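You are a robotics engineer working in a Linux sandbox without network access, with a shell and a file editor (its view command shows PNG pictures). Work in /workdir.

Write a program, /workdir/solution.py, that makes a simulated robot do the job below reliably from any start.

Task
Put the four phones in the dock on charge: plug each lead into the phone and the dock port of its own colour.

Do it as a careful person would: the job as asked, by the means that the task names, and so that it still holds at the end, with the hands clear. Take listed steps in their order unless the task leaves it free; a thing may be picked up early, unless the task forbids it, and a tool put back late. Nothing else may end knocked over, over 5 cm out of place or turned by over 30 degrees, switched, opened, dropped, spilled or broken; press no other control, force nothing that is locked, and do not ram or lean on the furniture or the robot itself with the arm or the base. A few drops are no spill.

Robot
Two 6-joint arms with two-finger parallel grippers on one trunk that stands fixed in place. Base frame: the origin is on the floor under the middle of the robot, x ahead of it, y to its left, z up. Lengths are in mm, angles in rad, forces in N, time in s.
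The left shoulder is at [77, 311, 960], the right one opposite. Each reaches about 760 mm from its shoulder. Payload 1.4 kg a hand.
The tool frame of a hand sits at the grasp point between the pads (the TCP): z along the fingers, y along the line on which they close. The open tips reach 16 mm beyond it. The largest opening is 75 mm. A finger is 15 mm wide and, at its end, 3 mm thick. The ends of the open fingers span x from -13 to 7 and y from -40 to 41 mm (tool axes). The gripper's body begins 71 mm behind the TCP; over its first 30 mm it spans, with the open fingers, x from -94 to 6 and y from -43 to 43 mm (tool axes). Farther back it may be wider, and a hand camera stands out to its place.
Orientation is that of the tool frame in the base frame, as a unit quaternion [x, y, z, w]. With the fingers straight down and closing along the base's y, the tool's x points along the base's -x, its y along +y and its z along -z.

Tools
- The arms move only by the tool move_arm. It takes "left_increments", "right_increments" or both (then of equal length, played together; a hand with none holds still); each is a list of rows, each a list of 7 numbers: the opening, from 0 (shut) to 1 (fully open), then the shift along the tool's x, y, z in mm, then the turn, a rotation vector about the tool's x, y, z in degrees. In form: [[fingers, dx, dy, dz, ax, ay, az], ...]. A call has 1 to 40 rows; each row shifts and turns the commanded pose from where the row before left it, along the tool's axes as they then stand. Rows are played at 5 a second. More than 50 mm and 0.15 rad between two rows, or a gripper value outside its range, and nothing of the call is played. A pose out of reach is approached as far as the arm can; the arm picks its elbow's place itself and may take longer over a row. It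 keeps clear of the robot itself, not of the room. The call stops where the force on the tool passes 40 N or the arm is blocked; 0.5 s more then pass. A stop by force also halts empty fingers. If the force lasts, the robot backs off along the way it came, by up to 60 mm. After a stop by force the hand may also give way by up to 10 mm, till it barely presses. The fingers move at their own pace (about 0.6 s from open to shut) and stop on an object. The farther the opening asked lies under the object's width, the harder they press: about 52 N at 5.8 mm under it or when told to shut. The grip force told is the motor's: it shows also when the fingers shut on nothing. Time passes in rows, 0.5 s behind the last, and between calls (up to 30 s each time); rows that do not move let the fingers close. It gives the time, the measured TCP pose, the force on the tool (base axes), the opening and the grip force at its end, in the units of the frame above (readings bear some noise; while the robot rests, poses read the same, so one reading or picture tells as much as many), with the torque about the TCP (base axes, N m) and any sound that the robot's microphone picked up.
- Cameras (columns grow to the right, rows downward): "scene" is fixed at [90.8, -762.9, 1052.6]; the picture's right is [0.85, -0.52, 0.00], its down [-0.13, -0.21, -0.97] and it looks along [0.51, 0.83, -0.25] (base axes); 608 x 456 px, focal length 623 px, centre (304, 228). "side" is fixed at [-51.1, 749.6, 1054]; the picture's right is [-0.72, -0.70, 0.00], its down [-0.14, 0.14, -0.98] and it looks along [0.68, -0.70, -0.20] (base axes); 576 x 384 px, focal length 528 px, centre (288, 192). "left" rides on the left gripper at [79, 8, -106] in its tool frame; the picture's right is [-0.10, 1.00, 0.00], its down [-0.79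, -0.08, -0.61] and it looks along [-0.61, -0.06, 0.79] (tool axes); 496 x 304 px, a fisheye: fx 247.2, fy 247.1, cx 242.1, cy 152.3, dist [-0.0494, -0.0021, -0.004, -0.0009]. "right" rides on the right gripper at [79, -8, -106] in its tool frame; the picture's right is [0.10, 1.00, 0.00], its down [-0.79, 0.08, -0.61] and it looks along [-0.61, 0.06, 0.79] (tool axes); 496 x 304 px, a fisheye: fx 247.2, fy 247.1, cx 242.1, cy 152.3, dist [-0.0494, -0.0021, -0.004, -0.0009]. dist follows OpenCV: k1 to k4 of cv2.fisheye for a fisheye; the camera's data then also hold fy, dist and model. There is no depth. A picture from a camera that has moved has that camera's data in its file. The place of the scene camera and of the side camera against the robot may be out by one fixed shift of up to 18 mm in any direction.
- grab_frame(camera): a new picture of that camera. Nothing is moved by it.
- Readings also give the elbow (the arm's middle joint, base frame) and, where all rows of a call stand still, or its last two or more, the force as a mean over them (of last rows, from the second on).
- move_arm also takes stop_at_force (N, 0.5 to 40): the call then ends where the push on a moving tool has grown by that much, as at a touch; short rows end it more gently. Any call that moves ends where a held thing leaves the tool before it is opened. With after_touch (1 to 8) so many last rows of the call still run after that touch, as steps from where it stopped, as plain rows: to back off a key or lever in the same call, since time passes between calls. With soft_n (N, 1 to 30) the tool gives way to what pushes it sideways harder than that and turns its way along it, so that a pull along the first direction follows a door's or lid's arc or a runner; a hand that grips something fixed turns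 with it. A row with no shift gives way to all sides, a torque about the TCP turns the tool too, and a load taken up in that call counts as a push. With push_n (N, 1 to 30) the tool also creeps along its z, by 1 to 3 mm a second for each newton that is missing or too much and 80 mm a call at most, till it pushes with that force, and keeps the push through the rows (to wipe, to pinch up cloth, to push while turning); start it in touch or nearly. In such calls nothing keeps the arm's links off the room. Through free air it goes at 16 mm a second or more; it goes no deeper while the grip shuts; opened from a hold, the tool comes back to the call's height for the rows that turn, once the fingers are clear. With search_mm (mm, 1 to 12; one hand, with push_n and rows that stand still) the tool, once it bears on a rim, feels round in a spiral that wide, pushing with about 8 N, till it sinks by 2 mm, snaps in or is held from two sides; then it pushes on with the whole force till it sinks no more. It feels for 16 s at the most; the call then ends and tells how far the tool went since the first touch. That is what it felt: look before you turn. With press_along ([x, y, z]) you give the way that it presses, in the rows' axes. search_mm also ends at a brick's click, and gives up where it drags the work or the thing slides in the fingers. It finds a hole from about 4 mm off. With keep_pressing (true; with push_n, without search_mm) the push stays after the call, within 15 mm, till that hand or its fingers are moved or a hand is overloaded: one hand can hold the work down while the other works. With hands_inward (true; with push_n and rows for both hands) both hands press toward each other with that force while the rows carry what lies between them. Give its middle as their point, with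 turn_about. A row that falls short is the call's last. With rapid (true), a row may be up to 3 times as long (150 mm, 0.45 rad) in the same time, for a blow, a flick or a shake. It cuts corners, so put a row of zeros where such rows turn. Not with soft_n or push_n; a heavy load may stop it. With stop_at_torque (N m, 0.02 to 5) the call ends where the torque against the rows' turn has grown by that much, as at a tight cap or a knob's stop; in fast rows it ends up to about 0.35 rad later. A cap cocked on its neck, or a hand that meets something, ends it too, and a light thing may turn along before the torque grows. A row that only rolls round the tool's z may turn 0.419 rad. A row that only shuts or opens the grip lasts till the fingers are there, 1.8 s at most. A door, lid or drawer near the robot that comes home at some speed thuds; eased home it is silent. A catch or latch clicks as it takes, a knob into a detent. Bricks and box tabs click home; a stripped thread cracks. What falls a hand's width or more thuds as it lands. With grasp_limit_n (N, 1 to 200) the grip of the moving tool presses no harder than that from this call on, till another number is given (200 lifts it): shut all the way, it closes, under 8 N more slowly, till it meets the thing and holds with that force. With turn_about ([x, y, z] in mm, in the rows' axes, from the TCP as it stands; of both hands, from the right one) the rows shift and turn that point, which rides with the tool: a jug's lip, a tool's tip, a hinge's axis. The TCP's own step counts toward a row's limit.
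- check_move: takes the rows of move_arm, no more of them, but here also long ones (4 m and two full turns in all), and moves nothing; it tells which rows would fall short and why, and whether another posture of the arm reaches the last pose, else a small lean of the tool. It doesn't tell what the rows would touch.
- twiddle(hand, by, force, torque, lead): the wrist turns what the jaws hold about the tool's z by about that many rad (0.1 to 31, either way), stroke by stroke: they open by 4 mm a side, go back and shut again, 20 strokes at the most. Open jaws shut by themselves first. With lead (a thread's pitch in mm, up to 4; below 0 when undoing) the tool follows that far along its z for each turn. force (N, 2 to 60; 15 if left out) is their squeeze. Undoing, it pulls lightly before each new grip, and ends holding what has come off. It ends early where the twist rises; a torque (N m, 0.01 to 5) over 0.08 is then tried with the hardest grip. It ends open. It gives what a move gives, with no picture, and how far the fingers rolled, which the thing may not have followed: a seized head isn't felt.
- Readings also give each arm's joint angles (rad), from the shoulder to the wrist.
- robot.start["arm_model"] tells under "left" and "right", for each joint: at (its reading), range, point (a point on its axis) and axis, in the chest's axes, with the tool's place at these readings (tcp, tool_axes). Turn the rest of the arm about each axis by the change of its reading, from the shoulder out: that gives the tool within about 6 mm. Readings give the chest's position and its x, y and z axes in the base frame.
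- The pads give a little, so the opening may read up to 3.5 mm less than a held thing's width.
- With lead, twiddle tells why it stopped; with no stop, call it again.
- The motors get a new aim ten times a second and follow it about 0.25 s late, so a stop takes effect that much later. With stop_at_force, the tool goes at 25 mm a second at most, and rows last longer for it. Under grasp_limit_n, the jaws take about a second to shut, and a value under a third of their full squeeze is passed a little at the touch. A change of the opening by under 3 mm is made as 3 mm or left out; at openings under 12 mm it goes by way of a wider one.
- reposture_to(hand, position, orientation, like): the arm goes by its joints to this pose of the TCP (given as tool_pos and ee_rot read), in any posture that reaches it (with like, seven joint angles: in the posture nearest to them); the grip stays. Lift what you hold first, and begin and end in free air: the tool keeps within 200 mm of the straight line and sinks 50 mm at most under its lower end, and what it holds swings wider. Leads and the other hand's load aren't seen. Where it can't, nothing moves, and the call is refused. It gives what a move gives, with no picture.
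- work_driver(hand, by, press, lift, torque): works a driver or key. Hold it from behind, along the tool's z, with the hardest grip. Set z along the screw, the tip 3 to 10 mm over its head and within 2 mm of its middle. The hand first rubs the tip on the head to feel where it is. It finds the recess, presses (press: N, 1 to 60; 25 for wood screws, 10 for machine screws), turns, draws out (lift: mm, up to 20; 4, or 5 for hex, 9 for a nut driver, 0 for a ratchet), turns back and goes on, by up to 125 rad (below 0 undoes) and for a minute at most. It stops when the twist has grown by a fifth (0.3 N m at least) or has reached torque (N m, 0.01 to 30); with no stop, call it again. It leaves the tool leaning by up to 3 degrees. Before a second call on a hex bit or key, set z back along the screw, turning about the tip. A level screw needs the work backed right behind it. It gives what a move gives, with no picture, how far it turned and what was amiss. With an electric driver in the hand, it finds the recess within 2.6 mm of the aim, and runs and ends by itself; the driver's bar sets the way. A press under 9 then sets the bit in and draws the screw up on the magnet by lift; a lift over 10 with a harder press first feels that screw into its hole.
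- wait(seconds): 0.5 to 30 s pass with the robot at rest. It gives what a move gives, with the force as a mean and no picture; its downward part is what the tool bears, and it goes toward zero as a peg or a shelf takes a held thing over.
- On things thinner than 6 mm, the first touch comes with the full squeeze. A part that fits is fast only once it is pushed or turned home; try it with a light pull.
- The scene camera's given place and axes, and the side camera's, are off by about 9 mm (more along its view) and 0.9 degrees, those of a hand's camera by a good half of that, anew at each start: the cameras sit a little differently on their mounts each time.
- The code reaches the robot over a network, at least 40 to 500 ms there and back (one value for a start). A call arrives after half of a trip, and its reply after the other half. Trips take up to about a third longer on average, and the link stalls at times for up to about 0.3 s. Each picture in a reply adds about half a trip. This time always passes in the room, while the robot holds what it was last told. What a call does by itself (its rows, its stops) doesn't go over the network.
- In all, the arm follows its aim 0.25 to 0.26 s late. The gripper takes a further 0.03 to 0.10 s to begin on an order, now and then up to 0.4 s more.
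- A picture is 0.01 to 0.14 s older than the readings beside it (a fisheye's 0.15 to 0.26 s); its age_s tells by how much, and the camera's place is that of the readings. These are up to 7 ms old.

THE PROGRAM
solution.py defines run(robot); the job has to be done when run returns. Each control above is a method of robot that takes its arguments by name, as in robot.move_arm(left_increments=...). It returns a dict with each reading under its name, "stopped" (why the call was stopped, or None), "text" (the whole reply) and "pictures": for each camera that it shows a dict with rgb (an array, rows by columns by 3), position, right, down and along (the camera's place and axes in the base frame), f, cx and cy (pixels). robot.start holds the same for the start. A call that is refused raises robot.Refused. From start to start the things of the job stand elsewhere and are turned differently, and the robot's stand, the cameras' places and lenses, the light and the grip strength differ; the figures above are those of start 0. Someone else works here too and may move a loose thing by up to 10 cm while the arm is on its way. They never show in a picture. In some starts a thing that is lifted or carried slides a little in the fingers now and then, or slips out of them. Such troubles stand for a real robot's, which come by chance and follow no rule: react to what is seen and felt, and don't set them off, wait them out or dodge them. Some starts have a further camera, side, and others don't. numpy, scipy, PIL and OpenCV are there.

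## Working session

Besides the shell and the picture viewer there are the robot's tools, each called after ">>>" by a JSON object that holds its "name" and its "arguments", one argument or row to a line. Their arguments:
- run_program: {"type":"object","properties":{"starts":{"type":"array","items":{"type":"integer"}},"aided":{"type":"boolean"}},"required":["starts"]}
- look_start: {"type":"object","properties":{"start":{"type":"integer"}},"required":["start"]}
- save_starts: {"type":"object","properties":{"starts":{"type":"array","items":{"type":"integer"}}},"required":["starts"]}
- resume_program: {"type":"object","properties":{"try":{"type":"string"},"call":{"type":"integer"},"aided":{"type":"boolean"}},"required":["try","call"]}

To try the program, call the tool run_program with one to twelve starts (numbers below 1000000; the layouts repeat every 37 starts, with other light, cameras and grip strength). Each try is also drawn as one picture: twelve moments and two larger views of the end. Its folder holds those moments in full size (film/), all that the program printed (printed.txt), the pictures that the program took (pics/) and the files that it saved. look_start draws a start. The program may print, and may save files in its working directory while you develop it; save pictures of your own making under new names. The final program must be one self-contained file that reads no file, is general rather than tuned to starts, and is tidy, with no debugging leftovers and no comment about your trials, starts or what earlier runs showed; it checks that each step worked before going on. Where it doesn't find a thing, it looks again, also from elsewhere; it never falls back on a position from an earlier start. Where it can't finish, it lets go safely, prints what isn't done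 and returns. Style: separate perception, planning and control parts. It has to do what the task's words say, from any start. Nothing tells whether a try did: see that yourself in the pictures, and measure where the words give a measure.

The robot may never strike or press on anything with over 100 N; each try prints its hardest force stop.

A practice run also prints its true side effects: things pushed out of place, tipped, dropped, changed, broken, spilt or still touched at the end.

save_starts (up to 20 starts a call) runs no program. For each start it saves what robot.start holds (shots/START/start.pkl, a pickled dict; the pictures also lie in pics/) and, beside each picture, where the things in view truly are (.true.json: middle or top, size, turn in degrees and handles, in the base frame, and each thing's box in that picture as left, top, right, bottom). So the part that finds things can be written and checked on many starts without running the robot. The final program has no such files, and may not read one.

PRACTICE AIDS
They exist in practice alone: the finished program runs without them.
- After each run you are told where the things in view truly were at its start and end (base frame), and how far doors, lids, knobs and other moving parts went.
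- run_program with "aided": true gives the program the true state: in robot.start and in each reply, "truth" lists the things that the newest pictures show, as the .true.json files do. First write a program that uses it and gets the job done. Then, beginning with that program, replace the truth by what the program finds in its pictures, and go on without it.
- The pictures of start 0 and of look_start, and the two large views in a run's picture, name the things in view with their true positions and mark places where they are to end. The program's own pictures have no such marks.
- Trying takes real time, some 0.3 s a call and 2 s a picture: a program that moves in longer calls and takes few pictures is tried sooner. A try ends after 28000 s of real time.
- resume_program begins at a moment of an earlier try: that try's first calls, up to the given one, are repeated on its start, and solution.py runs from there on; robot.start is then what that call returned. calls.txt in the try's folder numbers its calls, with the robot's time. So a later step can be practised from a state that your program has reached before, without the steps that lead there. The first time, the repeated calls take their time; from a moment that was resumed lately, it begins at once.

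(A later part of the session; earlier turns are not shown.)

```bash
cd /workdir; cat src/e_control.py
```

```text
# ======================================================================================
# Control
# ======================================================================================

HOLD_FORCE = 23.0
# Force and pitch of the pushes on a plug, one after another; the last ones rock a plug that jams.
STRAIGHT_PUSHES = ((6, 0), (10, 0), (13, 0), (15, 0), (17, 0), (19, 0), (21, 0))
ROCKING_PUSHES = ((20, 4), (20, -4), (22, 8), (22, -8), (23, 0))
# A tip that has not gone on into its port at this force stands on the rim.
ENTRY_FORCE = 17
# A hand that is seen this far beyond home has slid along the plug; one that is only felt so far beyond it drives the dock away.
SLIP_LIMIT, GIVE_LIMIT = 4.0, 12.0
AIM_OFFSETS = ((0, -0.3), (0, -1.5), (0, 1.2), (1.5, -0.3), (-1.5, -0.3))
# A hand that touches the bench lies about this much higher than the camera makes it.
TOUCH_HEIGHT = 1.0
# How far the fingertips give way for each newton across them, unseen by the motors.
HAND_GIVE = 0.3
# How far a hand that carries the dock by its wall goes before the dock follows.
PINCH_GIVE = 10.0


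class Arm:
    """One arm with its gripper and camera, moved by true hand poses in the dock frame."""

    def __init__(self, robot, side, dock):
        self.robot, self.side, self.dock = robot, side, dock
        self.sign = 1 if side == "left" else -1
        self.chain = Chain(robot.start, side)
        self.calibration = Calibration(self.chain, level(0, 0, BENCH_HEIGHT))
        self.partner = self.sighting = self.load = self.braced = None
        self.opening, self.adrift = FULL_OPENING, False
        self.note(robot.start)
        self.command = self.read
        self.mount = self.given_mount = invert(self.read) @ Picture(robot.start["pictures"][side]).read_pose

    def note(self, reply):
        tool = frame(Rotation.from_quat(reply[self.side + "_ee_rot"]).as_matrix(), reply[self.side + "_tool_pos"])
        self.read = tool @ frame(origin=TIP_CORNER)
        self.posture = list(reply[self.side + "_joint angles"])
        self.angles = self.chain.inverse(self.read, np.array(self.posture)[Chain.JOINTS])[0]
        self.width = reply[self.side + "_gripper_width"]
        self.force = np.array(reply[self.side + "_force"])

    @property
    def hand(self):
        return self.calibration.hand(self.angles)

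    @property
    def shoulder(self):
        return carry(invert(self.calibration.dock), self.chain.points[0])

    @property
    def camera(self):
        return self.hand @ self.mount

    def reading_for(self, hand):
        return self.chain.forward(self.calibration.angles(hand, self.angles)[0])[0]

    def rows_through(self, readings, speed=None):
        """Rows that ease from pose to pose; without a speed, one long row for each."""
        rows, to_tool, angles = [], frame(origin=-TIP_CORNER), self.chain.inverse(self.command, self.angles)[0]
        for start, end in zip([self.command] + readings, readings):
            move = untwist(invert(start @ to_tool) @ end @ to_tool)
            before, angles = angles, self.chain.inverse(end, angles)[0]
            length = max(np.linalg.norm(move[:3]), 6 * np.linalg.norm(move[3:]), 300 * np.abs(angles - before).max())
            count = 1 + int(8 * length / speed) if speed else 1
            shift = move[:3]
            for share in np.diff(-np.cos(np.linspace(0, np.pi, count + 1)) / 2):
                rows.append([self.opening / FULL_OPENING, *(share * shift).tolist(), *(share * move[3:]).tolist()])
                shift = shift @ twist([0, 0, 0, *share * move[3:]])[:3, :3]
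        return rows

    def play(self, readings, speed=60, rest=2):
        """Send the arm through poses as its motors read them, then let it come to rest."""
        rows = self.rows_through(readings, speed) + [[self.opening / FULL_OPENING] + [0.0] * 6] * rest
        for first in range(0, len(rows), 40):
            before = self.read
            reply = self.robot.move_arm(**{self.side + "_increments": rows[first:first + 40]})
            self.note(reply)
            self.dock.hear(reply)
            moved = untwist(invert(before) @ self.read)
            self.calibration.travel(np.linalg.norm(moved[:3]) + 3 * np.linalg.norm(moved[3:]))
            if reply["stopped"] or "out of reach" in reply["text"]:
                for arm in (self, self.partner) if reply["stopped"] else (self,):
                    arm.note(reply)
                    arm.command, arm.adrift = arm.read, True
                raise Trouble(f"the {self.side} arm was held up")
        if readings:
            self.command = readings[-1]

    def anchor(self):
        """After a stop the commanded pose is only roughly known: set it anew, in free air."""
        if self.adrift:
            self.command, self.adrift = self.read, False
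            tool = self.command @ frame(origin=-TIP_CORNER)
            self.note(self.robot.reposture_to(hand=self.side, position=tool[:3, 3].tolist(), like=self.posture,
                                              orientation=Rotation.from_matrix(tool[:3, :3]).as_quat().tolist()))

    def move(self, *hands, speed=100):
        """Go through poses in free air; part of the lag that is left is allowed for from then on."""
        self.play([self.reading_for(hand) for hand in hands], speed, rest=4)
        self.command = shifted(self.command, (self.read[:3, 3] - self.command[:3, 3]) / 2)

    def rise(self):
        """Lift a low hand straight up, leaning it otherwise on the way if the arm needs that."""
        if self.hand[2, 3] < TRAVEL_HEIGHT - 10:
            tops = [at_height(self.hand, TRAVEL_HEIGHT) @ twist([0, 0, 0, 0, turn, 0]) for turn in (0, 10, -10, 20, -20)]
            self.move(next((top for top in tops if self.can_reach(top)), tops[0]), speed=230)

    def fly(self, hand, opening):
        """Go up, across and down to a pose; the fingers open wide only well above the things."""
        if opening > self.opening + 10:
            self.rise()
        self.opening = opening
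        self.move(*route(self.hand, hand), speed=230)

    def spans(self, hand):
        """Whether the joints get to a pose with the elbow still bent and none at its end."""
        angles, miss = self.calibration.angles(hand, self.angles)
        return miss < 0.5 and angles[2] > 0.3 and np.abs(angles[:, None] - self.chain.limits).min() > 0.06

    def can_reach(self, *hands):
        """Whether the arm gets through these poses without meeting the robot itself."""
        if not all(self.spans(hand) for hand in hands):
            return False
        rows = self.rows_through([self.reading_for(hand) for hand in hands])
        return "fall short" not in self.robot.check_move(**{self.side + "_increments": rows})["text"]

    def fly_near(self, hand):
        """Go with open fingers to a high pose, or as near to it as the arm gets with ease."""
        self.rise()
        easy = (self.shoulder + (330, -self.sign * 40, 0) - hand[:3, 3]) * (1, 1, 0)
        for share, lean in sorted(itertools.product(np.arange(0, 1, 0.08), range(0, 31, 3)), key=lambda way: way[0] + way[1] / 40):
            nearer = shifted(hand, share * easy) @ twist([0, 0, 0, 0, -lean, 0])
            if self.spans(shifted(nearer, (20, 0, 0))) and self.can_reach(*route(self.hand, nearer)):
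                return self.fly(nearer, FULL_OPENING)
        raise Trouble(f"the {self.side} arm has no way to go")

    def brace(self):
        """Before bearing on something, note the command and by how much the joints trail it."""
        self.braced = self.command, self.chain.inverse(self.command, self.angles)[0] - self.angles

    def press(self, hand, force, point=(0, 0, 0)):
        """Bear with a force at a point of the hand, which is to have this pose under it.

        The joints are springs: each is aimed on by its unloaded lag and by its share of the load.
        """
        force = self.calibration.dock[:3, :3] @ force
        load = self.chain.forward(self.angles)[1].T @ np.r_[force, np.cross(self.read[:3, :3] @ point, force)]
        aim = self.calibration.angles(hand, self.angles)[0] + self.braced[1] + load / Chain.STIFFNESS
        self.play([self.chain.forward(aim)[0]])

    def ease_off(self, shift):
        """If the arm bears on something, take it back to where it was braced, and on by a shift."""
        if self.braced:
            command, self.braced = self.braced[0], None
            self.calibration.loosen_dock(1.5)
            self.play([shifted(command, self.calibration.dock[:3, :3] @ shift)], speed=50)

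    def set_opening(self, opening):
        self.opening, self.load = opening, None
        self.play([], rest=3)

    def settle(self, hand, point=(0, 0, 0), tolerance=(1.0, 1.0, 1.0), tries=5):
        """Work off the joints' lag until a point of the hand is where this pose puts it, or meets something."""
        free = self.force
        for _ in range(tries):
            miss = carry(hand, point) - carry(self.hand, point)
            there = np.all(np.abs(miss) < tolerance) and np.linalg.norm(untwist(invert(hand) @ self.hand)[3:]) < 1.2
            if there or np.linalg.norm(self.force - free) > 14:
                return
            self.play([self.reading_for(hand) @ invert(self.read) @ self.command], rest=1)

    def photograph(self):
        reply = self.robot.grab_frame(camera=self.side)
        self.dock.hear(reply)
        picture = Picture(reply["pictures"][self.side])
        picture.hide_fingers(invert(self.mount), self.width)
        if self.load is not None:
            picture.hide(carry(invert(self.mount), self.load))
        return picture

    def look(self, play=0.5):
        """Take a picture; if it shows the dock, learn from it where the hand is."""
        self.calibration.loosen(play)
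        picture, hand = self.photograph(), self.hand
        self.sighting = fit_dock(picture, hand, self.mount, self.calibration.doubt(self.angles),
                                 self.dock.paints, self.dock.plug_boxes())
        if self.sighting:
            self.calibration.absorb(self.angles, hand @ twist(self.sighting.values), self.sighting.information)
        return picture


def locate_dock(arm):
    """Find the dock and where the camera sits on the hand, and calibrate the arm on both."""
    pictures = []
    for x, y, z, yaw, tilt in ((330, 90, 200, 0, 15), (330, -20, 220, 0, 20), (380, 120, 200, -10, 25), (300, 200, 240, -15, 10)):
        arm.calibration = Calibration(arm.chain, level(0, 0, BENCH_HEIGHT))
        arm.fly_near(hand_pose((x, arm.sign * y, z), arm.sign * yaw, tilt))
        found = search_dock(arm.photograph(), arm.read @ arm.mount)
        if found is None:
            continue
        arm.calibration = Calibration(arm.chain, found[0])
        mount = None
        while mount is None and len(pictures) < 6:
            arm.fly_near(hand_pose((20 - 15 * len(pictures), arm.sign * (300 + 20 * len(pictures)), 130), 0, 0))
            pictures.append(arm.photograph())
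            mount = find_camera_mount(pictures, arm.given_mount)
        if mount is None:
            break
        arm.mount, arm.dock.paints = mount, found[1]
        sightings = 0
        for x, y, z, yaw, tilt in ((-30, 100, 150, 0, 5), (-20, 30, 130, 0, 15), (-10, 60, 105, 20, 25), (-15, 190, 105, -25, 10)):
            arm.fly_near(hand_pose((x, arm.sign * y, z), arm.sign * yaw, tilt))
            arm.look()
            sightings += arm.sighting is not None
        if sightings >= 3 and arm.sighting:
            return
        pictures = pictures[-1:]
    raise Trouble(f"the {arm.side} camera did not find the dock")


def park(arm):
    """Take the load off the hand, lift it straight up and take it aside."""
    arm.ease_off(2 * X_AXIS)
    aside = hand_pose((20, arm.sign * max(300, arm.sign * arm.shoulder[1]), 150), 0, 5)
    if apart(arm.hand, aside) > 20:
        arm.fly_near(aside)
    arm.anchor()


def slide_dock(arm, start, way, distance, weight=0.0):
    """Take the braced hand along a way till the dock, met at start, has slid so far, pushing no harder than it takes.

    A hand that bears some of the dock's weight keeps its height. Another gives way upwards, since
    bearing down would make the dock stick and then lurch.
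    """
    force, lift, gone = 2.0, weight, (arm.hand - start)[:3, 3] @ way
    while gone - HAND_GIVE * force < distance - 2 and force < 30 and (arm.width > 1 or not weight):
        rise = 0 if weight else np.clip(arm.hand[2, 3] - start[2, 3], -4, 10)
        arm.press(shifted(start, (gone + 2) * way + rise * Z_AXIS), force * way + lift * Z_AXIS)
        step = (arm.hand - start)[:3, 3] @ way - gone
        gone += step
        force += 2.0 * (step < 1.5) - 1.0 * (step > 3.5)
        lift = weight or np.clip(lift + 0.5 * (arm.force[2] + 2), -5, 16)
    arm.ease_off((gone - HAND_GIVE * force) * way)


def push_dock(arm, touching, way, distance):
    """Slide the dock with shut fingers that meet it at this pose."""
    before = shifted(touching, -7 * way)
    if not arm.can_reach(*route(arm.hand, before)):
        raise Trouble("there is no room to push the dock")
    arm.fly(at_height(before, 75), 0)
    sight_dock(arm)
    arm.move(before, speed=60)
    arm.brace()
    slide_dock(arm, touching, way, distance)
    park(arm)


def lift_dock(arm, distance):
    """Take the dock's rear wall by the corner, raise that a little and carry it away from the arm's side."""
    hand = hand_pose((DOCK_DEPTH - 2.5, arm.sign * (DOCK_HALF_WIDTH - 8.5), RAIL_TOP - 3), -arm.sign * 90, 10)
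    above, way = shifted(hand, 10 * Z_AXIS), -arm.sign * Y_AXIS
    if not arm.can_reach(*route(arm.hand, hand)):
        raise Trouble("the dock's corner is out of reach")
    arm.fly(shifted(hand, 25 * way + 30 * Z_AXIS), FULL_OPENING)
    arm.opening = 18
    for _ in range(2):
        arm.look()
        arm.move(above)
        arm.settle(above, tolerance=(0.6, 0.6, 1))
    arm.brace()
    for height, force in ((5, 0), (1, 0), (0, 3), (0, 6)):
        arm.press(shifted(hand, height * Z_AXIS), -force * Z_AXIS)
    try:
        arm.set_opening(0)
        if not 3 < arm.width < 9:
            raise Trouble("the fingers missed the dock's wall")
        hand = arm.hand
        for force in (0, 6, 10, 13, 16, 19, 22):
            arm.press(at_height(hand, arm.hand[2, 3] + 1), force * Z_AXIS)
            if arm.hand[2, 3] - hand[2, 3] > 5 + HAND_GIVE * force:
                break
        slide_dock(arm, at_height(hand, arm.hand[2, 3]), way, distance + PINCH_GIVE, force)
    finally:
        arm.set_opening(18)
    park(arm)


def seat_phones(arm):
    """With open fingers, push the two phones on the arm's side back against the dock's rear wall."""
    touching = hand_pose((-10, arm.sign * RAILS_Y[1], PHONE_PORT_Z - 5), 0, 30)
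    before = shifted(touching, -14 * X_AXIS)
    if arm.can_reach(*route(arm.hand, before)):
        arm.fly(at_height(before, 75), FULL_OPENING)
        arm.look()
        arm.move(before, speed=60)
        arm.brace()
        for short, force in ((7, 0), (0, 2), (0, 5), (0, 8)):
            arm.press(shifted(touching, -short * X_AXIS), force * X_AXIS)
        park(arm)


def touch_bench(arm, hand):
    """Lower the fingertips from a little above this pose till they stand lightly on the bench."""
    above = shifted(hand, 6 * Z_AXIS)
    arm.move(above, speed=60)
    arm.settle(above)
    lag, free = invert(arm.read) @ arm.command, arm.force[2]
    for height in np.arange(2.0, -15, -2.0):
        before = arm.hand[2, 3]
        arm.play([arm.reading_for(shifted(hand, height * Z_AXIS)) @ lag], rest=1)
        behind, sunk, push = arm.hand[2, 3] - height, before - arm.hand[2, 3], arm.force[2] - free
        if (behind > 2.6 and sunk < 1.2) or (behind > 1 and push > 10):
            for relief in arm.hand[2, 3] + np.array([-1.0, 0.0, 1.0]):
                if arm.force[2] - free > 8 and relief > height:
                    arm.play([arm.reading_for(at_height(hand, relief)) @ lag], rest=1)
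            return
    raise Trouble("the fingers did not meet the bench")


def pick_up(arm, grip):
    """Take a lying plug from just above it. Returns its pose in the hand."""
    shape, paint, pose = grip.plug.shape, grip.plug.paint, grip.plug.pose
    stance = invert(flat(pose)) @ grip.hand
    hand = flat(pose) @ level(-2.5, 0, 0) @ stance
    for tries_left in (2, 1, 0):
        touch_bench(arm, hand)
        picture = arm.look()
        pose = at_height(pose, arm.hand[2, 3] - hand[2, 3] - TOUCH_HEIGHT + shape.height / 2)
        refined = refine_plug(picture, arm.camera, shape, paint, pose)
        if refined is not None:
            pose = refined
        elif paint_shown(picture, arm.camera, shape, paint, pose) < 0.5:
            raise Trouble("the plug is not between the fingers")
        hand = flat(pose) @ stance
        miss = (arm.hand[:3, 3] - hand[:3, 3]) @ flat(pose)[:3, :3]
        if (abs(miss[0]) < 2 and abs(miss[1]) < 3) or not tries_left:
            break
        arm.move(shifted(arm.hand, 6 * Z_AXIS), speed=60)
    # The closing pads turn the plug in line with them and draw it to their middle.
    bench = flat(arm.hand, arm.hand[2, 3] - hand[2, 3] - TOUCH_HEIGHT) @ invert(flat(stance))
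    held = invert(arm.hand) @ bench @ level(-miss[0], 0, shape.height / 2)
    close_on(arm, shape, held, play=1.8 if grip.kind == PLUG_IN else 6.0)
    return held


def close_on(arm, shape, held, play=1.8):
    """Shut the fingers on a plug; open them again unless they feel its width."""
    opening = arm.opening
    arm.set_opening(0)
    width = arm.width
    if abs(width - (shape.width - 1.2)) > play:
        arm.set_opening(opening)
        raise Trouble(f"the grip closed to {width:.1f} mm on the {shape.name} plug")
    arm.load = plug_hull(shape, held)


def pinch_cord(arm, grip):
    """Take the cord of a lying plug from just above it."""
    site = flat(grip.hand)
    found = BenchMap(arm.look(), arm.camera, arm.dock.boxes(), site[:3, 3], 50).cord_near(grip.plug.paint, site)
    if found is None:
        raise Trouble("the cord is not where it was")
    hand = found @ invert(site) @ grip.hand
    if clearance(carry(hand, hand_hull(grip.opening)), arm.dock.boxes()) < 1:
        raise Trouble("the cord lies too near the dock")
    touch_bench(arm, hand)
    arm.set_opening(0)


def put_down(arm, way):
    """Set down what the fingers hold at the end of a way, and lift them clear of it."""
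    try:
        arm.move(*way[:-1])
        touch_bench(arm, way[-1])
    finally:
        arm.set_opening(arm.width + 10)
        arm.move(shifted(arm.hand, HOVER_HEIGHT * Z_AXIS))


def rake(arm, way):
    """From just above the first pose of a way, draw the shut fingertips lightly over the bench."""
    arm.look()
    touch_bench(arm, way[0])
    lag, rise = invert(arm.read) @ arm.command, (arm.hand[2, 3] - way[0][2, 3]) * Z_AXIS
    arm.play([arm.reading_for(shifted(hand, rise)) @ lag for hand in way[1:]], speed=80)
    arm.move(shifted(arm.hand, HOVER_HEIGHT * Z_AXIS))


def check_hold(arm, shape):
    if arm.width < shape.width - 4:
        raise Trouble("the plug slipped out of the fingers")


def sight_dock(arm):
    """A picture that shows the dock where it is expected."""
    for play in (0.5, 2.0):
        picture = arm.look(play)
        if arm.sighting:
            return picture
    raise Trouble("the dock is not where it was")


def examine_plug(arm, shape, paint, held, port):
    """The pose that a plug has in the hand now, after it was taken as held."""
    check_hold(arm, shape)
    now = find_held_plug(arm.look(), arm.mount, shape, paint, held)
    if now is None:
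        raise Trouble("the plug does not show between the fingers")
    if np.linalg.norm(untwist(invert(held) @ now)[3:]) > 15 or not can_plug_in(arm, shape, now, port):
        raise Trouble("the plug has tipped in the fingers")
    arm.load = plug_hull(shape, now)
    return now


def hold_dock(arm, port_y):
    """Press the dock down with shut fingers, so that it stays put while a plug is pushed in."""
    hand = next((pose for pose in hold_poses(arm, port_y) if arm.can_reach(*route(arm.hand, pose))), None)
    if hand is None:
        raise Trouble("the other hand cannot reach the dock to hold it")
    above = shifted(hand, 16 * Z_AXIS)
    arm.fly(above, 0)
    arm.look()
    arm.settle(above, tolerance=(3, 1, 3))
    arm.brace()
    for share in (0, 0.5, 1):
        arm.press(at_height(hand, min(RAIL_TOP, arm.hand[2, 3])), -share * HOLD_FORCE * Z_AXIS)
    if arm.force[2] < HOLD_FORCE / 3:
        raise Trouble("the holding hand does not bear on the dock")


def line_up(arm, shape, held, aim):
    """Bring the tip of the held plug onto the axis of a port, then just before it.

    Returns False if it meets the dock too early, as a plug does that has slid forward in the fingers.
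    """
    gap = max(5.0, -carry(arm.hand @ held, shape.tip * X_AXIS)[0])
    arm.move(*(before_port(aim, shape, distance) @ invert(held) for distance in (gap, 5.0)), speed=60)
    sight_dock(arm)
    goal = before_port(aim, shape, 2.0) @ invert(held)
    for _ in range(6):
        arm.settle(goal, carry(held, shape.tip * X_AXIS), (1.0, 0.4, 0.4), tries=3)
        check_hold(arm, shape)
        sight_dock(arm)
        miss = untwist(invert(aim) @ arm.hand @ held @ level(shape.tip + 2.0, 0, 0))
        if np.all(np.abs(miss) < (1.5, 0.6, 0.7, 1.5, 1.5, 1.5)):
            break
    return miss[0] > -2


def push_in(arm, shape, held, aim, pushes):
    """Creep along a port till the plug's tip meets something, push with growing force till it
    snaps home, then take the force off. Returns whether the tip went into the port."""
    tip, snaps = carry(held, shape.tip * X_AXIS), arm.dock.snaps

    def place():
        return carry(invert(aim) @ arm.hand, tip)

    def depth():
        return place()[0]

    def hand_for(goal, pitch=0, aside=(0, 0)):
        return aim @ twist([0, *aside, 0, pitch, 0]) @ level(goal - shape.tip, 0, 0) @ invert(held)

    for goal in depth() + np.arange(1.5, 7, 1.5):
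        arm.brace()
        depths = [depth()]
        arm.settle(hand_for(goal), tip, (0.6, 0.4, 0.4), tries=2)
        if depth() < goal - 1 or depth() > 3:
            break
    calibration, entered, trim = copy.deepcopy(arm.calibration), depth() > 4, np.zeros(3)
    with contextlib.suppress(Trouble):
        for force, pitch in pushes:
            if pitch and depths[-1] > shape.tip - 0.7:
                break
            # The port guides the plug: the hand follows it rather than bear against its sides.
            aside, push = np.clip(place()[1:], (-1.5, -2.5), (1.5, 0.5)), np.array([force, 0, -2.0 * entered])
            arm.press(hand_for(np.clip(depths[-1], 0, shape.tip) + 1.5, pitch, aside), push + trim, tip)
            if arm.dock.snaps > snaps:
                break
            arm.look(1.5)
            if arm.sighting or depth() > shape.tip + GIVE_LIMIT:
                depths.append(depth())
                if depths[-1] > shape.tip + SLIP_LIMIT:
                    entered &= not arm.sighting
                    break
                entered |= depths[-1] > min(max(depths[1], 0) + 1.2, 4.5)
                if force >= ENTRY_FORCE and not entered:
                    break
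            # Make up for what the felt push lacks; a hand that bears upwards would tip the plug and jam it.
            lacking = push + arm.force @ arm.calibration.dock[:3, :3]
            trim = np.clip(trim + 0.6 * (lacking - np.clip(lacking, -1.5, 1.5)), (0, 0, -18), (9, 0, 0))
    if arm.dock.snaps > snaps:
        entered, depths[1:] = True, [shape.tip]
    arm.calibration = calibration
    # The joints' friction leaves the fingers a little high when the load comes off.
    arm.ease_off((depths[-1] - depths[0] if entered else -2, 0, -1))
    return entered


def insert(arm, shape, paint, held, port):
    """Plug the held plug in, trying again a little aside where it meets the rim."""
    plain_view = arm.hand
    for y, z in AIM_OFFSETS:
        aim = shifted(port, (0, y, z))
        now = examine_plug(arm, shape, paint, held, port)
        if not line_up(arm, shape, now, aim):
            arm.move(before_port(aim, shape, 10) @ invert(now), plain_view, speed=60)
            break
        if push_in(arm, shape, now, aim, STRAIGHT_PUSHES + ROCKING_PUSHES):
            return
        arm.move(before_port(aim, shape, 5) @ invert(now), plain_view, speed=60)
        arm.settle(plain_view, tolerance=(3, 5, 3), tries=2)
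    raise Trouble("the plug would not go in")


def grasp_in_port(arm, shape, pose):
    """Take hold of a plug that stands part way in its port. Returns its pose in the hand."""
    held = holding(shape, GRIP_TILTS[shape][-1])
    hand = pose @ invert(held)
    for height in (60, 14):
        arm.fly(shifted(hand, height * Z_AXIS), shape.width + 8)
        arm.look()
    sight_dock(arm)
    arm.move(hand, speed=60)
    arm.settle(hand)
    close_on(arm, shape, held)
    return held
```

```bash
cd /workdir; cat src/b_perception.py
```

```text
# ======================================================================================
# Perception
# ======================================================================================

# Spans of (log(R/G), log(B/G)) from glare to shade: the four colours, then grey, wood and other things around.
HUE_SPANS = np.array([[[0.17, -0.92], [0.2, -2.1]], [[0.22, 0.5], [0.55, 0.95]], [[-0.58, -0.36], [-1.2, -0.58]],
                      [[0.48, -0.52], [0.72, -1.25]], [[0, 0], [0.17, -0.56]], [[-0.15, -0.5], [0, -0.6]],
                      [[-0.55, 0.08], [-0.4, 0.6]], [[0.55, 0], [1.5, 0]]], np.float32)
HUES = HUE_SPANS.mean(axis=1)
DARK = -1

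# Points on the edges of a model, with the way out of its paint, the way along the edge and the
# index of the paint's colour (or DARK).
Outline = namedtuple("Outline", "points outward along paint")
Fit = namedtuple("Fit", "values pose information inliers share snugness")


def join(outlines):
    return Outline(*(np.concatenate(parts) for parts in zip(*outlines)))


def select(outline, keep):
    return Outline(*(part[keep] for part in outline))


def edge(start, end, places, outward, paint):
    start, end = np.asarray(start, float), np.asarray(end, float)
    count = len(places)
    return Outline(start + np.outer(places, end - start), np.tile(outward, (count, 1)).astype(float),
                   np.tile(unit(end - start), (count, 1)), np.full(count, paint))


def rectangle(middle, half_u, half_v, counts, paint, hole=False):
    """The outline of a painted rectangle, or of a rectangular hole in paint."""
    sides = []
    for across, along, count in ((half_v, half_u, counts[0]), (half_u, half_v, counts[1])):
        places = np.linspace(0.14, 0.86, count) if count > 1 else [0.5]
        for side in (across, -across):
            sides.append(edge(middle + side - along, middle + side + along, places,
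                              unit(-side if hole else side), paint))
    return join(sides)


def dock_outline(paints, eye, plug_boxes):
    """The coloured squares on the dock's front, the ports and the screens, as far as seen from eye."""
    front, top = [], []
    for slot, paint in enumerate(paints):
        port, phone_port = port_pose(slot, WIDE)[:3, 3], port_pose(slot, SLIM)[:3, 3]
        front += [rectangle(port - 0.8 * Z_AXIS, 15 * Y_AXIS, 14.65 * Z_AXIS, (8, 8), paint),
                  rectangle(port, 7.05 * Y_AXIS, 3.25 * Z_AXIS, (5, 1), paint, hole=True),
                  rectangle(phone_port, 5.5 * Y_AXIS, 2.2 * Z_AXIS, (4, 2), paint, hole=True)]
        screen = np.array([69.8, phone_port[1], DOCK_TOP])
        top.append(rectangle(screen, 63.7 * X_AXIS, 30.5 * Y_AXIS, (14, 6), paint, hole=True))
    outline = join([select(face, unit(eye - face.points) @ normal > 0.14)
                    for face, normal in ((join(front), -X_AXIS), (join(top), Z_AXIS))])
    return select(outline, in_sight(outline.points, eye, plug_boxes))


def fingertip_outline(opening):
    """The fingertips as the hand's own camera sees them, in the hand frame."""
    parts = []
    for side in (1, -1):
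        corners = np.array([[0, 5.6, -16], [0, 2.75, 0], [0, 0, 0], [-11, 0, -0.2], [-23, 0, -13.6]])
        corners[:, 1] = side * (corners[:, 1] + opening / 2)
        places = (np.linspace(0.05, 0.88, 8), (0.35, 0.5, 0.65), np.linspace(0.25, 0.9, 4), np.linspace(0.15, 0.95, 6))
        outwards = (side * Y_AXIS, Z_AXIS, -side * Y_AXIS, -side * Y_AXIS)
        parts += [edge(a, b, p, o, DARK) for a, b, p, o in zip(corners, corners[1:], places, outwards)]
    return join(parts)


def plug_outline(shape, paint, eye):
    """The silhouette of a plug's body from eye, less what its cord hides.

    The plug frame has its origin where the metal tip leaves the body, and x along the tip.
    """
    half = np.array([shape.length, shape.width, shape.height]) / 2 - PLUG_ROUNDING
    middle = np.array([-shape.length / 2, 0, 0])
    parts = []
    for axis, count in enumerate((7, 9, 4)):
        along = np.eye(3)[axis]
        for signs in itertools.product((1, -1), repeat=2):
            corner = np.insert(np.array(signs, float), axis, 0.0)
            centre = middle + corner * half
            normal = unit(np.cross(along, eye - centre))
            normal *= np.sign(normal @ corner)
            if np.all(normal * corner >= 0):
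                rim, reach = centre + PLUG_ROUNDING * normal, along * (half[axis] - 0.8)
                parts.append(edge(rim - reach, rim + reach, np.linspace(0, 1, count), normal, paint))
    outline = join(parts)
    cord = np.outer(-shape.length - np.arange(0, 22, 2.0), X_AXIS) - eye
    sights = unit(outline.points - eye)
    misses = np.linalg.norm(np.cross(sights[:, None], cord[None]), axis=2)
    return select(outline, (misses > np.interp(np.arange(11), (0, 5), (4.2, 3.3))).all(axis=1))


class Picture:
    """A picture of a hand camera, with its lens and a map of how like each colour it is."""

    def __init__(self, data):
        self.rgb = data["rgb"].astype(np.float32)
        self.focal = np.array([data["f"], data.get("fy", data["f"])])
        self.centre = np.array([data["cx"], data["cy"]])
        self.lens = np.r_[np.array(data["dist"])[::-1], 1.0]
        self.read_pose = frame(rotation_of([data["right"], data["down"], data["along"]]), data["position"])
        smooth = cv2.GaussianBlur(self.rgb, (0, 0), 0.7) + 3
        self.hue = np.log(smooth[..., [0, 2]] / smooth[..., 1:2])
        offset, span = self.hue[:, :, None] - HUE_SPANS[:, 0], HUE_SPANS[:, 1] - HUE_SPANS[:, 0]
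        offset -= np.clip((offset * span).sum(axis=-1) / (span ** 2).sum(axis=-1), 0, 1)[..., None] * span
        distance = (offset ** 2).sum(axis=-1) / (2 * 0.14 ** 2)
        weight = np.exp(distance.min(axis=-1, keepdims=True) - distance)
        self.brightness = smooth.max(axis=-1)
        lit = (cv2.GaussianBlur(self.brightness, (0, 0), 1.5) > 12).astype(np.float32)
        self.visible = cv2.erode(lit, np.ones((7, 7), np.uint8), borderValue=0)
        self.likeness = (weight / weight.sum(axis=-1, keepdims=True))[..., :4] * lit[..., None]

    def project(self, points):
        radius = np.hypot(points[..., 0], points[..., 1]) + 1e-9
        angle = np.arctan2(radius, points[..., 2])
        bent = np.where(angle < 1.45, angle * np.polyval(self.lens, angle ** 2), 9.0)
        return points[..., :2] * (bent / radius)[..., None] * self.focal + self.centre

    @staticmethod
    def sample(image, pixels):
        flat = pixels.reshape(-1, 2).astype(np.float32)
        grid = np.vstack([flat, np.zeros((-len(flat) % 512, 2), np.float32)]).reshape(-1, 512, 2)
        values = cv2.remap(image, grid, None, cv2.INTER_LINEAR).reshape(-1, *image.shape[2:])
        return values[:len(flat)].reshape(pixels.shape[:-1] + image.shape[2:])

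    def hide(self, points):
        """Take what a body with these corners covers out of the visible part."""
        hull = cv2.convexHull(np.rint(self.project(points)).astype(np.int32))
        cv2.fillConvexPoly(self.visible, hull, 0.0)
        cv2.polylines(self.visible, [hull], True, 0.0, 3)

    def hide_fingers(self, hand_in_camera, opening):
        for side in (1, -1):
            rings = [[[x, side * (opening / 2 + y), z] for x, y in ((0, 0), (0, thick), (far, 0), (far / 2, thick))]
                     for z, far, thick in FINGER_SECTIONS]
            for low, high in zip(rings, rings[1:]):
                self.hide(carry(hand_in_camera, low + high))


def find_edges(picture, pose, outline, reach, masked, on_bench):
    """Search across each point of an outline for its edge, up to reach pixels either way.

    Returns the places found, the directions of search and which of them can be trusted.
    """
    pixels = picture.project(carry(pose, outline.points))
    along = unit(picture.project(carry(pose, outline.points + outline.along)) - pixels)
    across = np.c_[along[:, 1], -along[:, 0]]
    scale = ((picture.project(carry(pose, outline.points + outline.outward)) - pixels) * across).sum(axis=1)
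    across *= np.sign(scale)[:, None]
    steps = np.arange(-reach - 3, reach + 3.01, 0.5)
    line = pixels[:, None] + steps[:, None] * across[:, None]
    rgb = sum(picture.sample(picture.rgb, line + 0.8 * k * along[:, None]) for k in (-1, 0, 1)) / 3
    change = 2 * gaussian_filter1d(rgb, 1.2, axis=1, order=1)
    contrast = np.linalg.norm(change - 0.6 * change.mean(axis=2, keepdims=True), axis=2)
    inner, outer = slice(2, -10), slice(10, -2)
    if DARK in outline.paint:
        light = rgb.max(axis=2)
        fitting = 1.0 * (light[:, outer] > 1.4 * light[:, inner]) * (light[:, inner] < 110)
    else:
        likeness = np.take_along_axis(picture.sample(picture.likeness, line), outline.paint[:, None, None], 2)[..., 0]
        colour = np.linalg.norm(rgb - rgb.mean(axis=2, keepdims=True), axis=2) * likeness
        fitting = np.where((likeness[:, inner] > 0.3) & (colour[:, outer] < 0.6 * colour[:, inner]), 1.0, 0.25 * (reach <= 2))
        if on_bench:
            hue = picture.sample(picture.hue, line)
            gain = ((hue[:, inner] - hue[:, outer]) * unit(HUES[outline.paint, None] - hue[:, outer])).sum(axis=2)
            plain = picture.sample(picture.likeness, line)[:, outer].sum(axis=2) < 0.3
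            fitting = np.maximum(fitting, plain * np.clip((gain - 0.06) / 0.25, 0, 1))
    fitting *= (contrast[:, 6:-6] >= contrast[:, 5:-7]) & (contrast[:, 6:-6] > contrast[:, 7:-5])
    score = fitting * contrast[:, 6:-6] * np.exp(-0.5 * (steps[6:-6] / (0.8 * reach)) ** 2)
    rows, best = np.arange(len(pixels)), score.argmax(axis=1) + 6
    before, peak, after = contrast[rows, best - 1], contrast[rows, best], contrast[rows, best + 1]
    offset = steps[best] + 0.25 * np.clip((before - after) / np.minimum(before - 2 * peak + after, -1e-6), -2, 2)
    seen = np.abs(scale) > 0.25
    if masked:
        seen &= picture.sample(picture.visible, pixels) > 0.99
    return pixels + offset[:, None] * across, across, seen & (score.max(axis=1) > 1.2), seen


def fit_outline(picture, outline, place, spread, start=None, reaches=(3, 2, 1.5), masked=True):
    """Fit a model's edges to a picture.

    place(values) is the model's pose in the camera, and the values are expected to be zero
    within spread. outline is an Outline, or a function of the camera's place in the model.
    """
    spread = np.asarray(spread, float)
    values = np.zeros(len(spread)) if start is None else np.array(start, float)
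    for reach in reaches:
        pose = place(values)
        edges = outline(invert(pose)[:3, 3]) if callable(outline) else outline
        found, across, good, seen = find_edges(picture, pose, edges, reach, masked, callable(outline))
        points, found, across = edges.points[good], found[good], across[good]
        noise = max(0.4, reach / 4)

        def misfit(trial):
            return ((picture.project(carry(place(trial), points)) - found) * across).sum(axis=1) / noise

        for _ in range(4):
            error = misfit(values)
            slopes = np.stack([(misfit(values + 0.01 * step) - error) / 0.01 for step in np.eye(len(values))], axis=1)
            weighted = slopes.T / (1 + error ** 2)
            information = weighted @ slopes / 2
            values -= np.linalg.solve(information + np.diag(spread ** -2), weighted @ error / 2 + values / spread ** 2)
    errors, count = np.abs(misfit(values)) * noise, max(1, seen.sum())
    inliers = int((errors < 0.7).sum())
    return Fit(values, place(values), information, inliers, inliers / count, np.exp(-2 * errors ** 2).sum() / count)


def find_camera_mount(pictures, given_mount):
    """Where the camera truly sits on the hand, from pictures of the wide open fingers."""
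    outline = fingertip_outline(FULL_OPENING)
    lateral = np.arange(-15, 15.1, 1.5)
    shifts = np.array(list(itertools.product(lateral, lateral, np.arange(-27, 27.1, 3))))
    to_camera = invert(given_mount)
    rim = carry(to_camera, outline.points)[None] - shifts[:, None]
    outward = 1.3 * outline.outward @ to_camera[:3, :3].T
    lens = pictures[0]
    inside, outside = lens.project(rim - outward), lens.project(rim + outward)
    score = 0
    for picture in pictures:
        light = np.log(picture.brightness + 10)
        score = score + np.clip(picture.sample(light, outside) - picture.sample(light, inside), -0.3, 0.7).sum(axis=1)
    start = np.r_[shifts[score.argmax()], 0, 0, 0]
    fits = [fit_outline(picture, outline, lambda v: invert(given_mount @ twist(v)), [8, 8, 15, 0.4, 0.4, 0.4],
                        start, masked=False) for picture in pictures]
    best = max(fit.share for fit in fits)
    good = [fit.values for fit in fits if fit.share > 0.8 * best]
    return given_mount @ twist(np.median(good, axis=0)) if best > 0.8 else None


def dock_marks():
    """Points that show the colour of a slot (positive weight) or must not: x, y, z, slot, weight."""
    marks = []
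    for slot, (port_y, phone_y) in enumerate(zip(DOCK_PORTS_Y, PHONE_PORTS_Y)):
        marks += [(0, port_y + y, DOCK_PORT_Z + z, slot, 1.0) for y in (-10, 10) for z in (-9, 8)]
        marks += [(0, port_y + y, DOCK_PORT_Z + z, slot, -0.7) for y, z in ((-24, 0), (24, 0), (0, -23))]
        marks += [(0, phone_y + y, PHONE_PORT_Z + 1, slot, 1.0) for y in (-26, -14, 14, 26)]
        marks += [(x, phone_y + y, DOCK_TOP - 1, slot, 0.7) for x in (20, 55, 90, 125) for y in (-33.5, 33.5)]
        marks += [(x, phone_y + y, DOCK_TOP, slot, -0.7) for x in (22, 110) for y in (-16, 16)]
    return np.array(marks, float)


def score_dock_poses(picture, poses, blur):
    """For each pose of the dock in the camera, how well each slot shows each colour."""
    marks = dock_marks()
    points = np.einsum("kij,nj->kni", poses[:, :3, :3], marks[:, :3]) + poses[:, None, :3, 3]
    shown = picture.sample(cv2.GaussianBlur(picture.likeness, (0, 0), blur), picture.project(points))
    return (shown * marks[:, 4, None].astype(np.float32)).reshape(len(poses), 4, -1, 4).sum(axis=2)


def search_dock(picture, camera):
    """Search the bench for the dock. Returns its pose in camera's frame of reference and the
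    colours of its slots from left to right, or None."""
    orders = np.array(list(itertools.permutations(range(4))))
    to_camera = invert(camera)
    best, spans = np.array([470.0, 0.0, BENCH_HEIGHT, 0.0]), ((220, 7), (330, 7), (0, 1), (24, 6))
    for blur in (3.0, 1.5, 0.8):
        grid = best + np.array(list(itertools.product(*(np.arange(-s, s + 0.1, step) for s, step in spans))))
        turns = Rotation.from_rotvec(np.outer(grid[:, 3], Z_AXIS), degrees=True).as_matrix()
        poses = np.tile(np.eye(4), (len(grid), 1, 1))
        poses[:, :3, :3], poses[:, :3, 3] = turns, grid[:, :3]
        shown = np.concatenate([score_dock_poses(picture, to_camera @ part, blur)
                                for part in np.array_split(poses, 1 + len(poses) // 4000)])
        totals = shown[:, np.arange(4), orders].sum(axis=2)
        index, order = np.unravel_index(totals.argmax(), totals.shape)
        best, spans = grid[index], ((18, 3), (18, 3), (18, 6), (6, 1.5))
    if totals.max() < 14 or np.sort(shown[index, np.arange(4), orders[order]])[1] < 1.5:
        return None
    return level(*best), tuple(orders[order])


def fit_dock(picture, hand, mount, doubt, paints, plug_boxes):
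    """Fit the dock's edges; the values are the correction of the expected hand pose, whose
    covariance is doubt."""
    outline = dock_outline(paints, (hand @ mount)[:3, 3], plug_boxes)
    if len(outline.points) < 30:
        return None
    spread = 2 * np.sqrt(np.diag(doubt)) + 0.3

    def place(values):
        return invert(hand @ twist(values) @ mount)

    fit = fit_outline(picture, outline, place, spread)
    start, scatter = np.zeros(6), np.linalg.cholesky(doubt + 1e-4 * np.eye(6))
    if fit.share < 0.75:
        random = np.random.default_rng(0)
        for size, blur in ((1.3, 3.0), (0.5, 1.5), (0.2, 0.8)):
            trials = start + size * random.normal(size=(1500, 6)) @ scatter.T
            shown = score_dock_poses(picture, np.array([place(trial) for trial in trials]), blur)
            start = trials[shown[:, np.arange(4), paints].sum(axis=1).argmax()]
        fit = max(fit, fit_outline(picture, outline, place, spread, start, (5, 3, 2, 1.5)), key=lambda f: f.inliers)
    return fit if fit.share > 0.58 and fit.inliers > 35 else None


def fit_plug(picture, camera, shape, paint, pose, spread, reaches=(3, 2, 1.5), with_front=True):
    """Fit a plug's silhouette near an expected pose. Returns the fit and the pose found."""
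    centre = frame(origin=(-shape.length / 2, 0, 0))

    def outline(eye):
        edges = plug_outline(shape, paint, eye)
        return select(edges, with_front | (edges.points[:, 0] < -3))

    fit = fit_outline(picture, outline, lambda v: invert(camera) @ pose @ centre @ twist(v) @ invert(centre),
                      spread, reaches=reaches)
    return fit, camera @ fit.pose


class BenchMap:
    """A picture's colours laid out on the bench at the height of a lying plug, 1 mm a cell.

    What the fingers or the given boxes hide is left out.
    """

    def __init__(self, picture, camera, boxes, middle, radius):
        self.corner = np.asarray(middle[:2], float) - radius
        x, y = np.meshgrid(*(self.corner[:, None] + np.arange(2 * radius + 1)))
        cells, eye = np.dstack([x, y, np.full_like(x, 4.5)]), camera[:3, 3]
        pixels = picture.project(carry(invert(camera), cells))
        seen = (picture.sample(picture.visible, pixels) > 0.99) & (np.hypot(x - eye[0], y - eye[1]) < 2.2 * eye[2])
        self.seen = (seen & in_sight(cells, eye, boxes)).astype(np.float32)
        self.likeness = picture.sample(picture.likeness, pixels) * self.seen[..., None]
        self.hue = picture.sample(picture.hue, pixels)

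    def at(self, points):
        return Picture.sample(self.likeness, np.asarray(points)[..., :2] - self.corner)

    def share_seen(self, points):
        return Picture.sample(self.seen, np.asarray(points)[..., :2] - self.corner).mean()

    def is_bare(self, paint, place):
        """Whether the bench shows about a place, but no plug of this colour."""
        disc = [place[:2] + (x, y) for x in range(-12, 13, 2) for y in range(-12, 13, 2) if np.hypot(x, y) <= 12]
        seen = self.share_seen(disc)
        return seen > 0.5 and self.at(disc)[:, paint].mean() < 0.25 * seen

    def plug_candidates(self, paint, count):
        """The most plug-like places of a colour: the body's middle and its yaw."""
        x, y = np.meshgrid(*[np.arange(-24, 25.0)] * 2)
        yaws = np.arange(-180, 180, 7.5)
        image = np.ascontiguousarray(self.likeness[..., paint])
        scores = []
        for yaw in np.radians(yaws):
            along, across = x * np.cos(yaw) + y * np.sin(yaw), y * np.cos(yaw) - x * np.sin(yaw)
            body = (np.abs(along) < 11) & (np.abs(across) < 5.5)
            neck = (np.abs(along + 18) < 4) & (np.abs(across) < 2)
            shoulders = (np.abs(along + 19) < 3) & (np.abs(np.abs(across) - 6) < 1.5)
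            ahead = (np.abs(along - 19.5) < 2.5) & (np.abs(across) < 7)
            sides = []
            for side in (1, -1):
                flank = (np.abs(along) < 12) & (np.abs(across - 11.5 * side) < 2)
                parts = (1, body), (0.4, neck), (-0.3, shoulders), (-0.7, flank), (-0.5, ahead)
                kernel = sum(weight * part / part.sum() for weight, part in parts).astype(np.float32)
                sides.append(cv2.filter2D(image, -1, kernel, borderType=cv2.BORDER_CONSTANT))
            # The lead's other plug may lie against one side.
            scores.append(0.7 * np.maximum(*sides) + 0.3 * np.minimum(*sides))
        score = np.max(scores, axis=0)
        peaks = np.argwhere((score == maximum_filter(score, 15)) & (score > 0.55))
        peaks = sorted(peaks, key=lambda peak: -score[tuple(peak)])[:count]
        return [(self.corner + (column, row), yaws[np.argmax([s[row, column] for s in scores])]) for row, column in peaks]

    def follow_cord(self, paint, plug, shape):
        """Poses along the cord from a plug's rear, 5 mm apart, each with x towards the plug."""
        bends = np.array([0, -5, 5, -10, 10, -18, 18, -28, 28])
        point, yaw, sites = carry(plug, [-shape.length - 8, 0, 0])[:2], heading(plug), []
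        for _ in range(36):
            ways = -np.c_[np.cos(np.radians(yaw + bends)), np.sin(np.radians(yaw + bends))]
            shown = np.sqrt(self.at(point + ways[:, None] * np.arange(3, 16, 2)[:, None])[..., paint]).mean(axis=1)
            best = np.argmax(shown - 0.002 * np.abs(bends))
            point, yaw = point + 5 * ways[best], yaw + bends[best]
            sites.append(level(*point, 0, yaw))
        return sites

    def cord_near(self, paint, site):
        """The pose of the cord next to an expected one, or None."""
        trials = [site @ level(0, y, 0, yaw) for y in np.arange(-16, 16.1, 1) for yaw in np.arange(-30, 31, 5)]
        strips = np.array([[[x, y, 0] for x in range(-12, 13, 2)] for y in (0, -1, 1, -6, 6)])
        scores = [self.at(carry(trial, strips))[..., paint].mean(axis=1) @ (0.4, 0.3, 0.3, -0.5, -0.5) for trial in trials]
        return trials[np.argmax(scores)] if max(scores) > 0.25 else None

    def lies_over(self, plug, paint):
        """Whether the cord just behind a plug lies over a cord of this colour: that then shows on
        both sides of it, but nowhere runs across unbroken."""
        places = np.arange(-9, 9.1)
        spans = np.array([carry(site @ level(x, 0, 0, yaw), np.outer(places, X_AXIS))[:, :2] - self.corner
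                          for site in self.follow_cord(plug.paint, plug.pose, plug.shape)[:16]
                          for x in range(-2, 3) for yaw in range(30, 151, 10)])
        spans = spans[Picture.sample(self.seen, spans).min(axis=1) > 0.99]
        if len(spans) < 200:
            return False
        tint, ends = Picture.sample(self.hue, spans) @ unit(HUES[paint] - HUES[plug.paint]), np.abs(places) >= 5
        tint -= np.median(tint[:, ends])
        return tint[:, ends].min(axis=1).max() > 0.15 and tint.min(axis=1).max() < 0


# A plug seen lying on the bench: how well it fitted, from how far, and the map that it was found on.
Lying = namedtuple("Lying", "shape paint pose quality distance bench")


def middle_of(plug):
    return carry(plug.pose, -plug.shape.length / 2 * X_AXIS)


def coincide(plug, other):
    """Whether two sightings are of the same body."""
    return np.linalg.norm((middle_of(plug) - middle_of(other))[:2]) < 12


def best_reading(sightings, worth):
    """The sightings, one of each shape at the most, that are worth most together."""
    pairs = [pair for pair in itertools.combinations(sightings, 2) if pair[0].shape is not pair[1].shape and not coincide(*pair)]
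    return list(max([(), *zip(sightings), *pairs], key=lambda plugs: sum(map(worth, plugs))))


def find_plugs(picture, camera, bench, paint, shapes):
    """The plugs of one lead that a picture shows lying on the bench."""
    found = []
    for place, yaw in bench.plug_candidates(paint, 4):
        for shape in shapes:
            pose = level(*place, shape.height / 2, yaw) @ level(shape.length / 2, 0, 0)
            fit, pose = fit_plug(picture, camera, shape, paint, pose, [8, 8, 1.5, 2, 2, 15], (5, 3, 2, 1.5))
            rim = carry(pose, [[x, y, 0] for x in (-shape.length - 3, 2) for y in (-3, 3)])
            neck = bench.at(carry(pose, [[-shape.length - 4, 0, 0]]))[0, paint]
            tip = picture.sample(picture.likeness, picture.project(carry(fit.pose, [[3.5, 0, shape.height / 2]])))[0, paint]
            if fit.share > 0.5 and fit.inliers >= 10 and bench.share_seen(rim) > 0.7 and neck > 0.3:
                quality = fit.snugness - abs(fit.values[2]) / 20 - 0.4 * tip
                found.append(Lying(shape, paint, pose, quality, apart(camera, pose), bench))
    return best_reading(found, lambda plug: plug.quality - 0.37)


def merge_sightings(old, new, bench):
    """Of two sightings of one body the newer is kept, unless it is from much farther away. An
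    old one is also dropped where a new map shows the bench bare."""
    old = [plug for plug in old if not bench.is_bare(plug.paint, middle_of(plug))
           and not any(coincide(plug, other) and other.distance < plug.distance + 40 for other in new)]
    return old + [plug for plug in new if not any(coincide(plug, other) for other in old)]


def refine_plug(picture, camera, shape, paint, pose):
    """The pose of a plug that lies at a known height near an expected one, or None."""
    fits = [fit_plug(picture, camera, shape, paint, pose @ level(x, y, 0), [4, 4, 0.3, 1, 1, 4], (5, 3, 2, 1.5))
            for x, y in ((0, 0), (-7, 0), (7, 0), (0, 5), (0, -5), (-7, 5), (-7, -5))]
    fit, pose = max(fits, key=lambda entry: entry[0].inliers)
    return pose if fit.share > 0.45 and fit.inliers >= 10 else None


def paint_shown(picture, camera, shape, paint, pose):
    """How much of its colour shows on the rear half of a plug that is expected to have this pose."""
    rear = [[x - shape.length, y, shape.height / 2] for x in (1.5, 5, 9) for y in (-3.5, 0, 3.5)]
    return picture.sample(picture.likeness, picture.project(carry(invert(camera) @ pose, rear)))[:, paint].mean()


def find_held_plug(picture, mount, shape, paint, held):
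    """The pose of a plug between the pads (in the hand frame), or None if it does not show.

    It was taken as held, but may have slid or tipped since. That shows in three edges: its tint
    begins at the bottom of its rear and ends at the front of its top, and the light changes
    between these two faces.
    """
    eye = carry(invert(held), mount[:3, 3])
    pivot = frame(origin=(13 - shape.length, 0, 0))
    across = unit(np.cross(Y_AXIS, eye - pivot[:3, 3]))
    offsets = np.arange(-9, 9.01, 0.1)
    tint, top = picture.hue @ unit(HUES[paint]).astype(np.float32), shape.height / 2 - 0.3
    corners = np.array([[0.3 - shape.length, 0, -top], [0.3 - shape.length, 0, top], [-1.4, 0, top]])

    def step_in(image, corner, shares):
        line = corner + np.outer(shares, shape.width * Y_AXIS)
        pixels = picture.project(carry(invert(mount) @ held, line + offsets[:, None, None] * across))
        return 10 * gaussian_filter1d(picture.sample(image, pixels).mean(axis=1), 4, order=1)

    flanks, middle = np.array([-0.38, -0.32, -0.26, 0.26, 0.32, 0.38]), np.linspace(-0.33, 0.33, 9)
    steps = (np.minimum(step_in(tint, corners[0], flanks), 0.3),
             np.minimum(np.abs(step_in(np.log(picture.brightness + 5), corners[1], flanks)), 0.25),
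             -2 * step_in(tint, corners[2], middle))
    best = (0, None, None)
    for pitch in np.arange(-30, 30.1, 0.5):
        tipped = pivot @ twist([0, 0, 0, 0, pitch, 0]) @ invert(pivot)
        bottom, rear, front = (np.interp(offsets + moved, offsets, step) for moved, step in zip((carry(tipped, corners) - corners) @ across, steps))
        likely = 0.3 * np.exp(-(pitch / 5) ** 2 - (offsets / 1.5) ** 2) - (pitch / 50) ** 2
        score = (bottom + rear + front + likely) * (front > 0.2)
        if score.max() > best[0]:
            best = score.max(), pitch, offsets[score.argmax()] + (carry(tipped, corners[2]) - corners[2]) @ across
    if best[1] is None:
        return None
    tipped = pivot @ twist([0, 0, 0, 0, best[1] * np.clip(abs(best[1]) / 3 - 1, 0, 1), 0]) @ invert(pivot)
    return held @ shifted(tipped, (best[2] - (carry(tipped, corners[2]) - corners[2]) @ across) * across)


def find_seated_plug(picture, camera, shape, paint, port):
    """How far a plug stands out of its port, or None if it does not show there.

    Its front is left out of the fit, since the port around it has the same colour. Its cord may turn it a little.
    """
    fits = [fit_plug(picture, camera, shape, paint, port @ level(-out, 0, 0, yaw), [4, 0.4, 0.3, 0.4, 1, 0.7], with_front=False)
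            for yaw in (0, 3, -3, 6, -6) for out in (0, shape.tip / 2, shape.tip)]
    fit, pose = max(fits, key=lambda entry: entry[0].inliers)
    if fit.share < 0.45 or fit.inliers < 9 or paint_shown(picture, camera, shape, paint, pose) < 0.5:
        return None
    return port[0, 3] - pose[0, 3]
```

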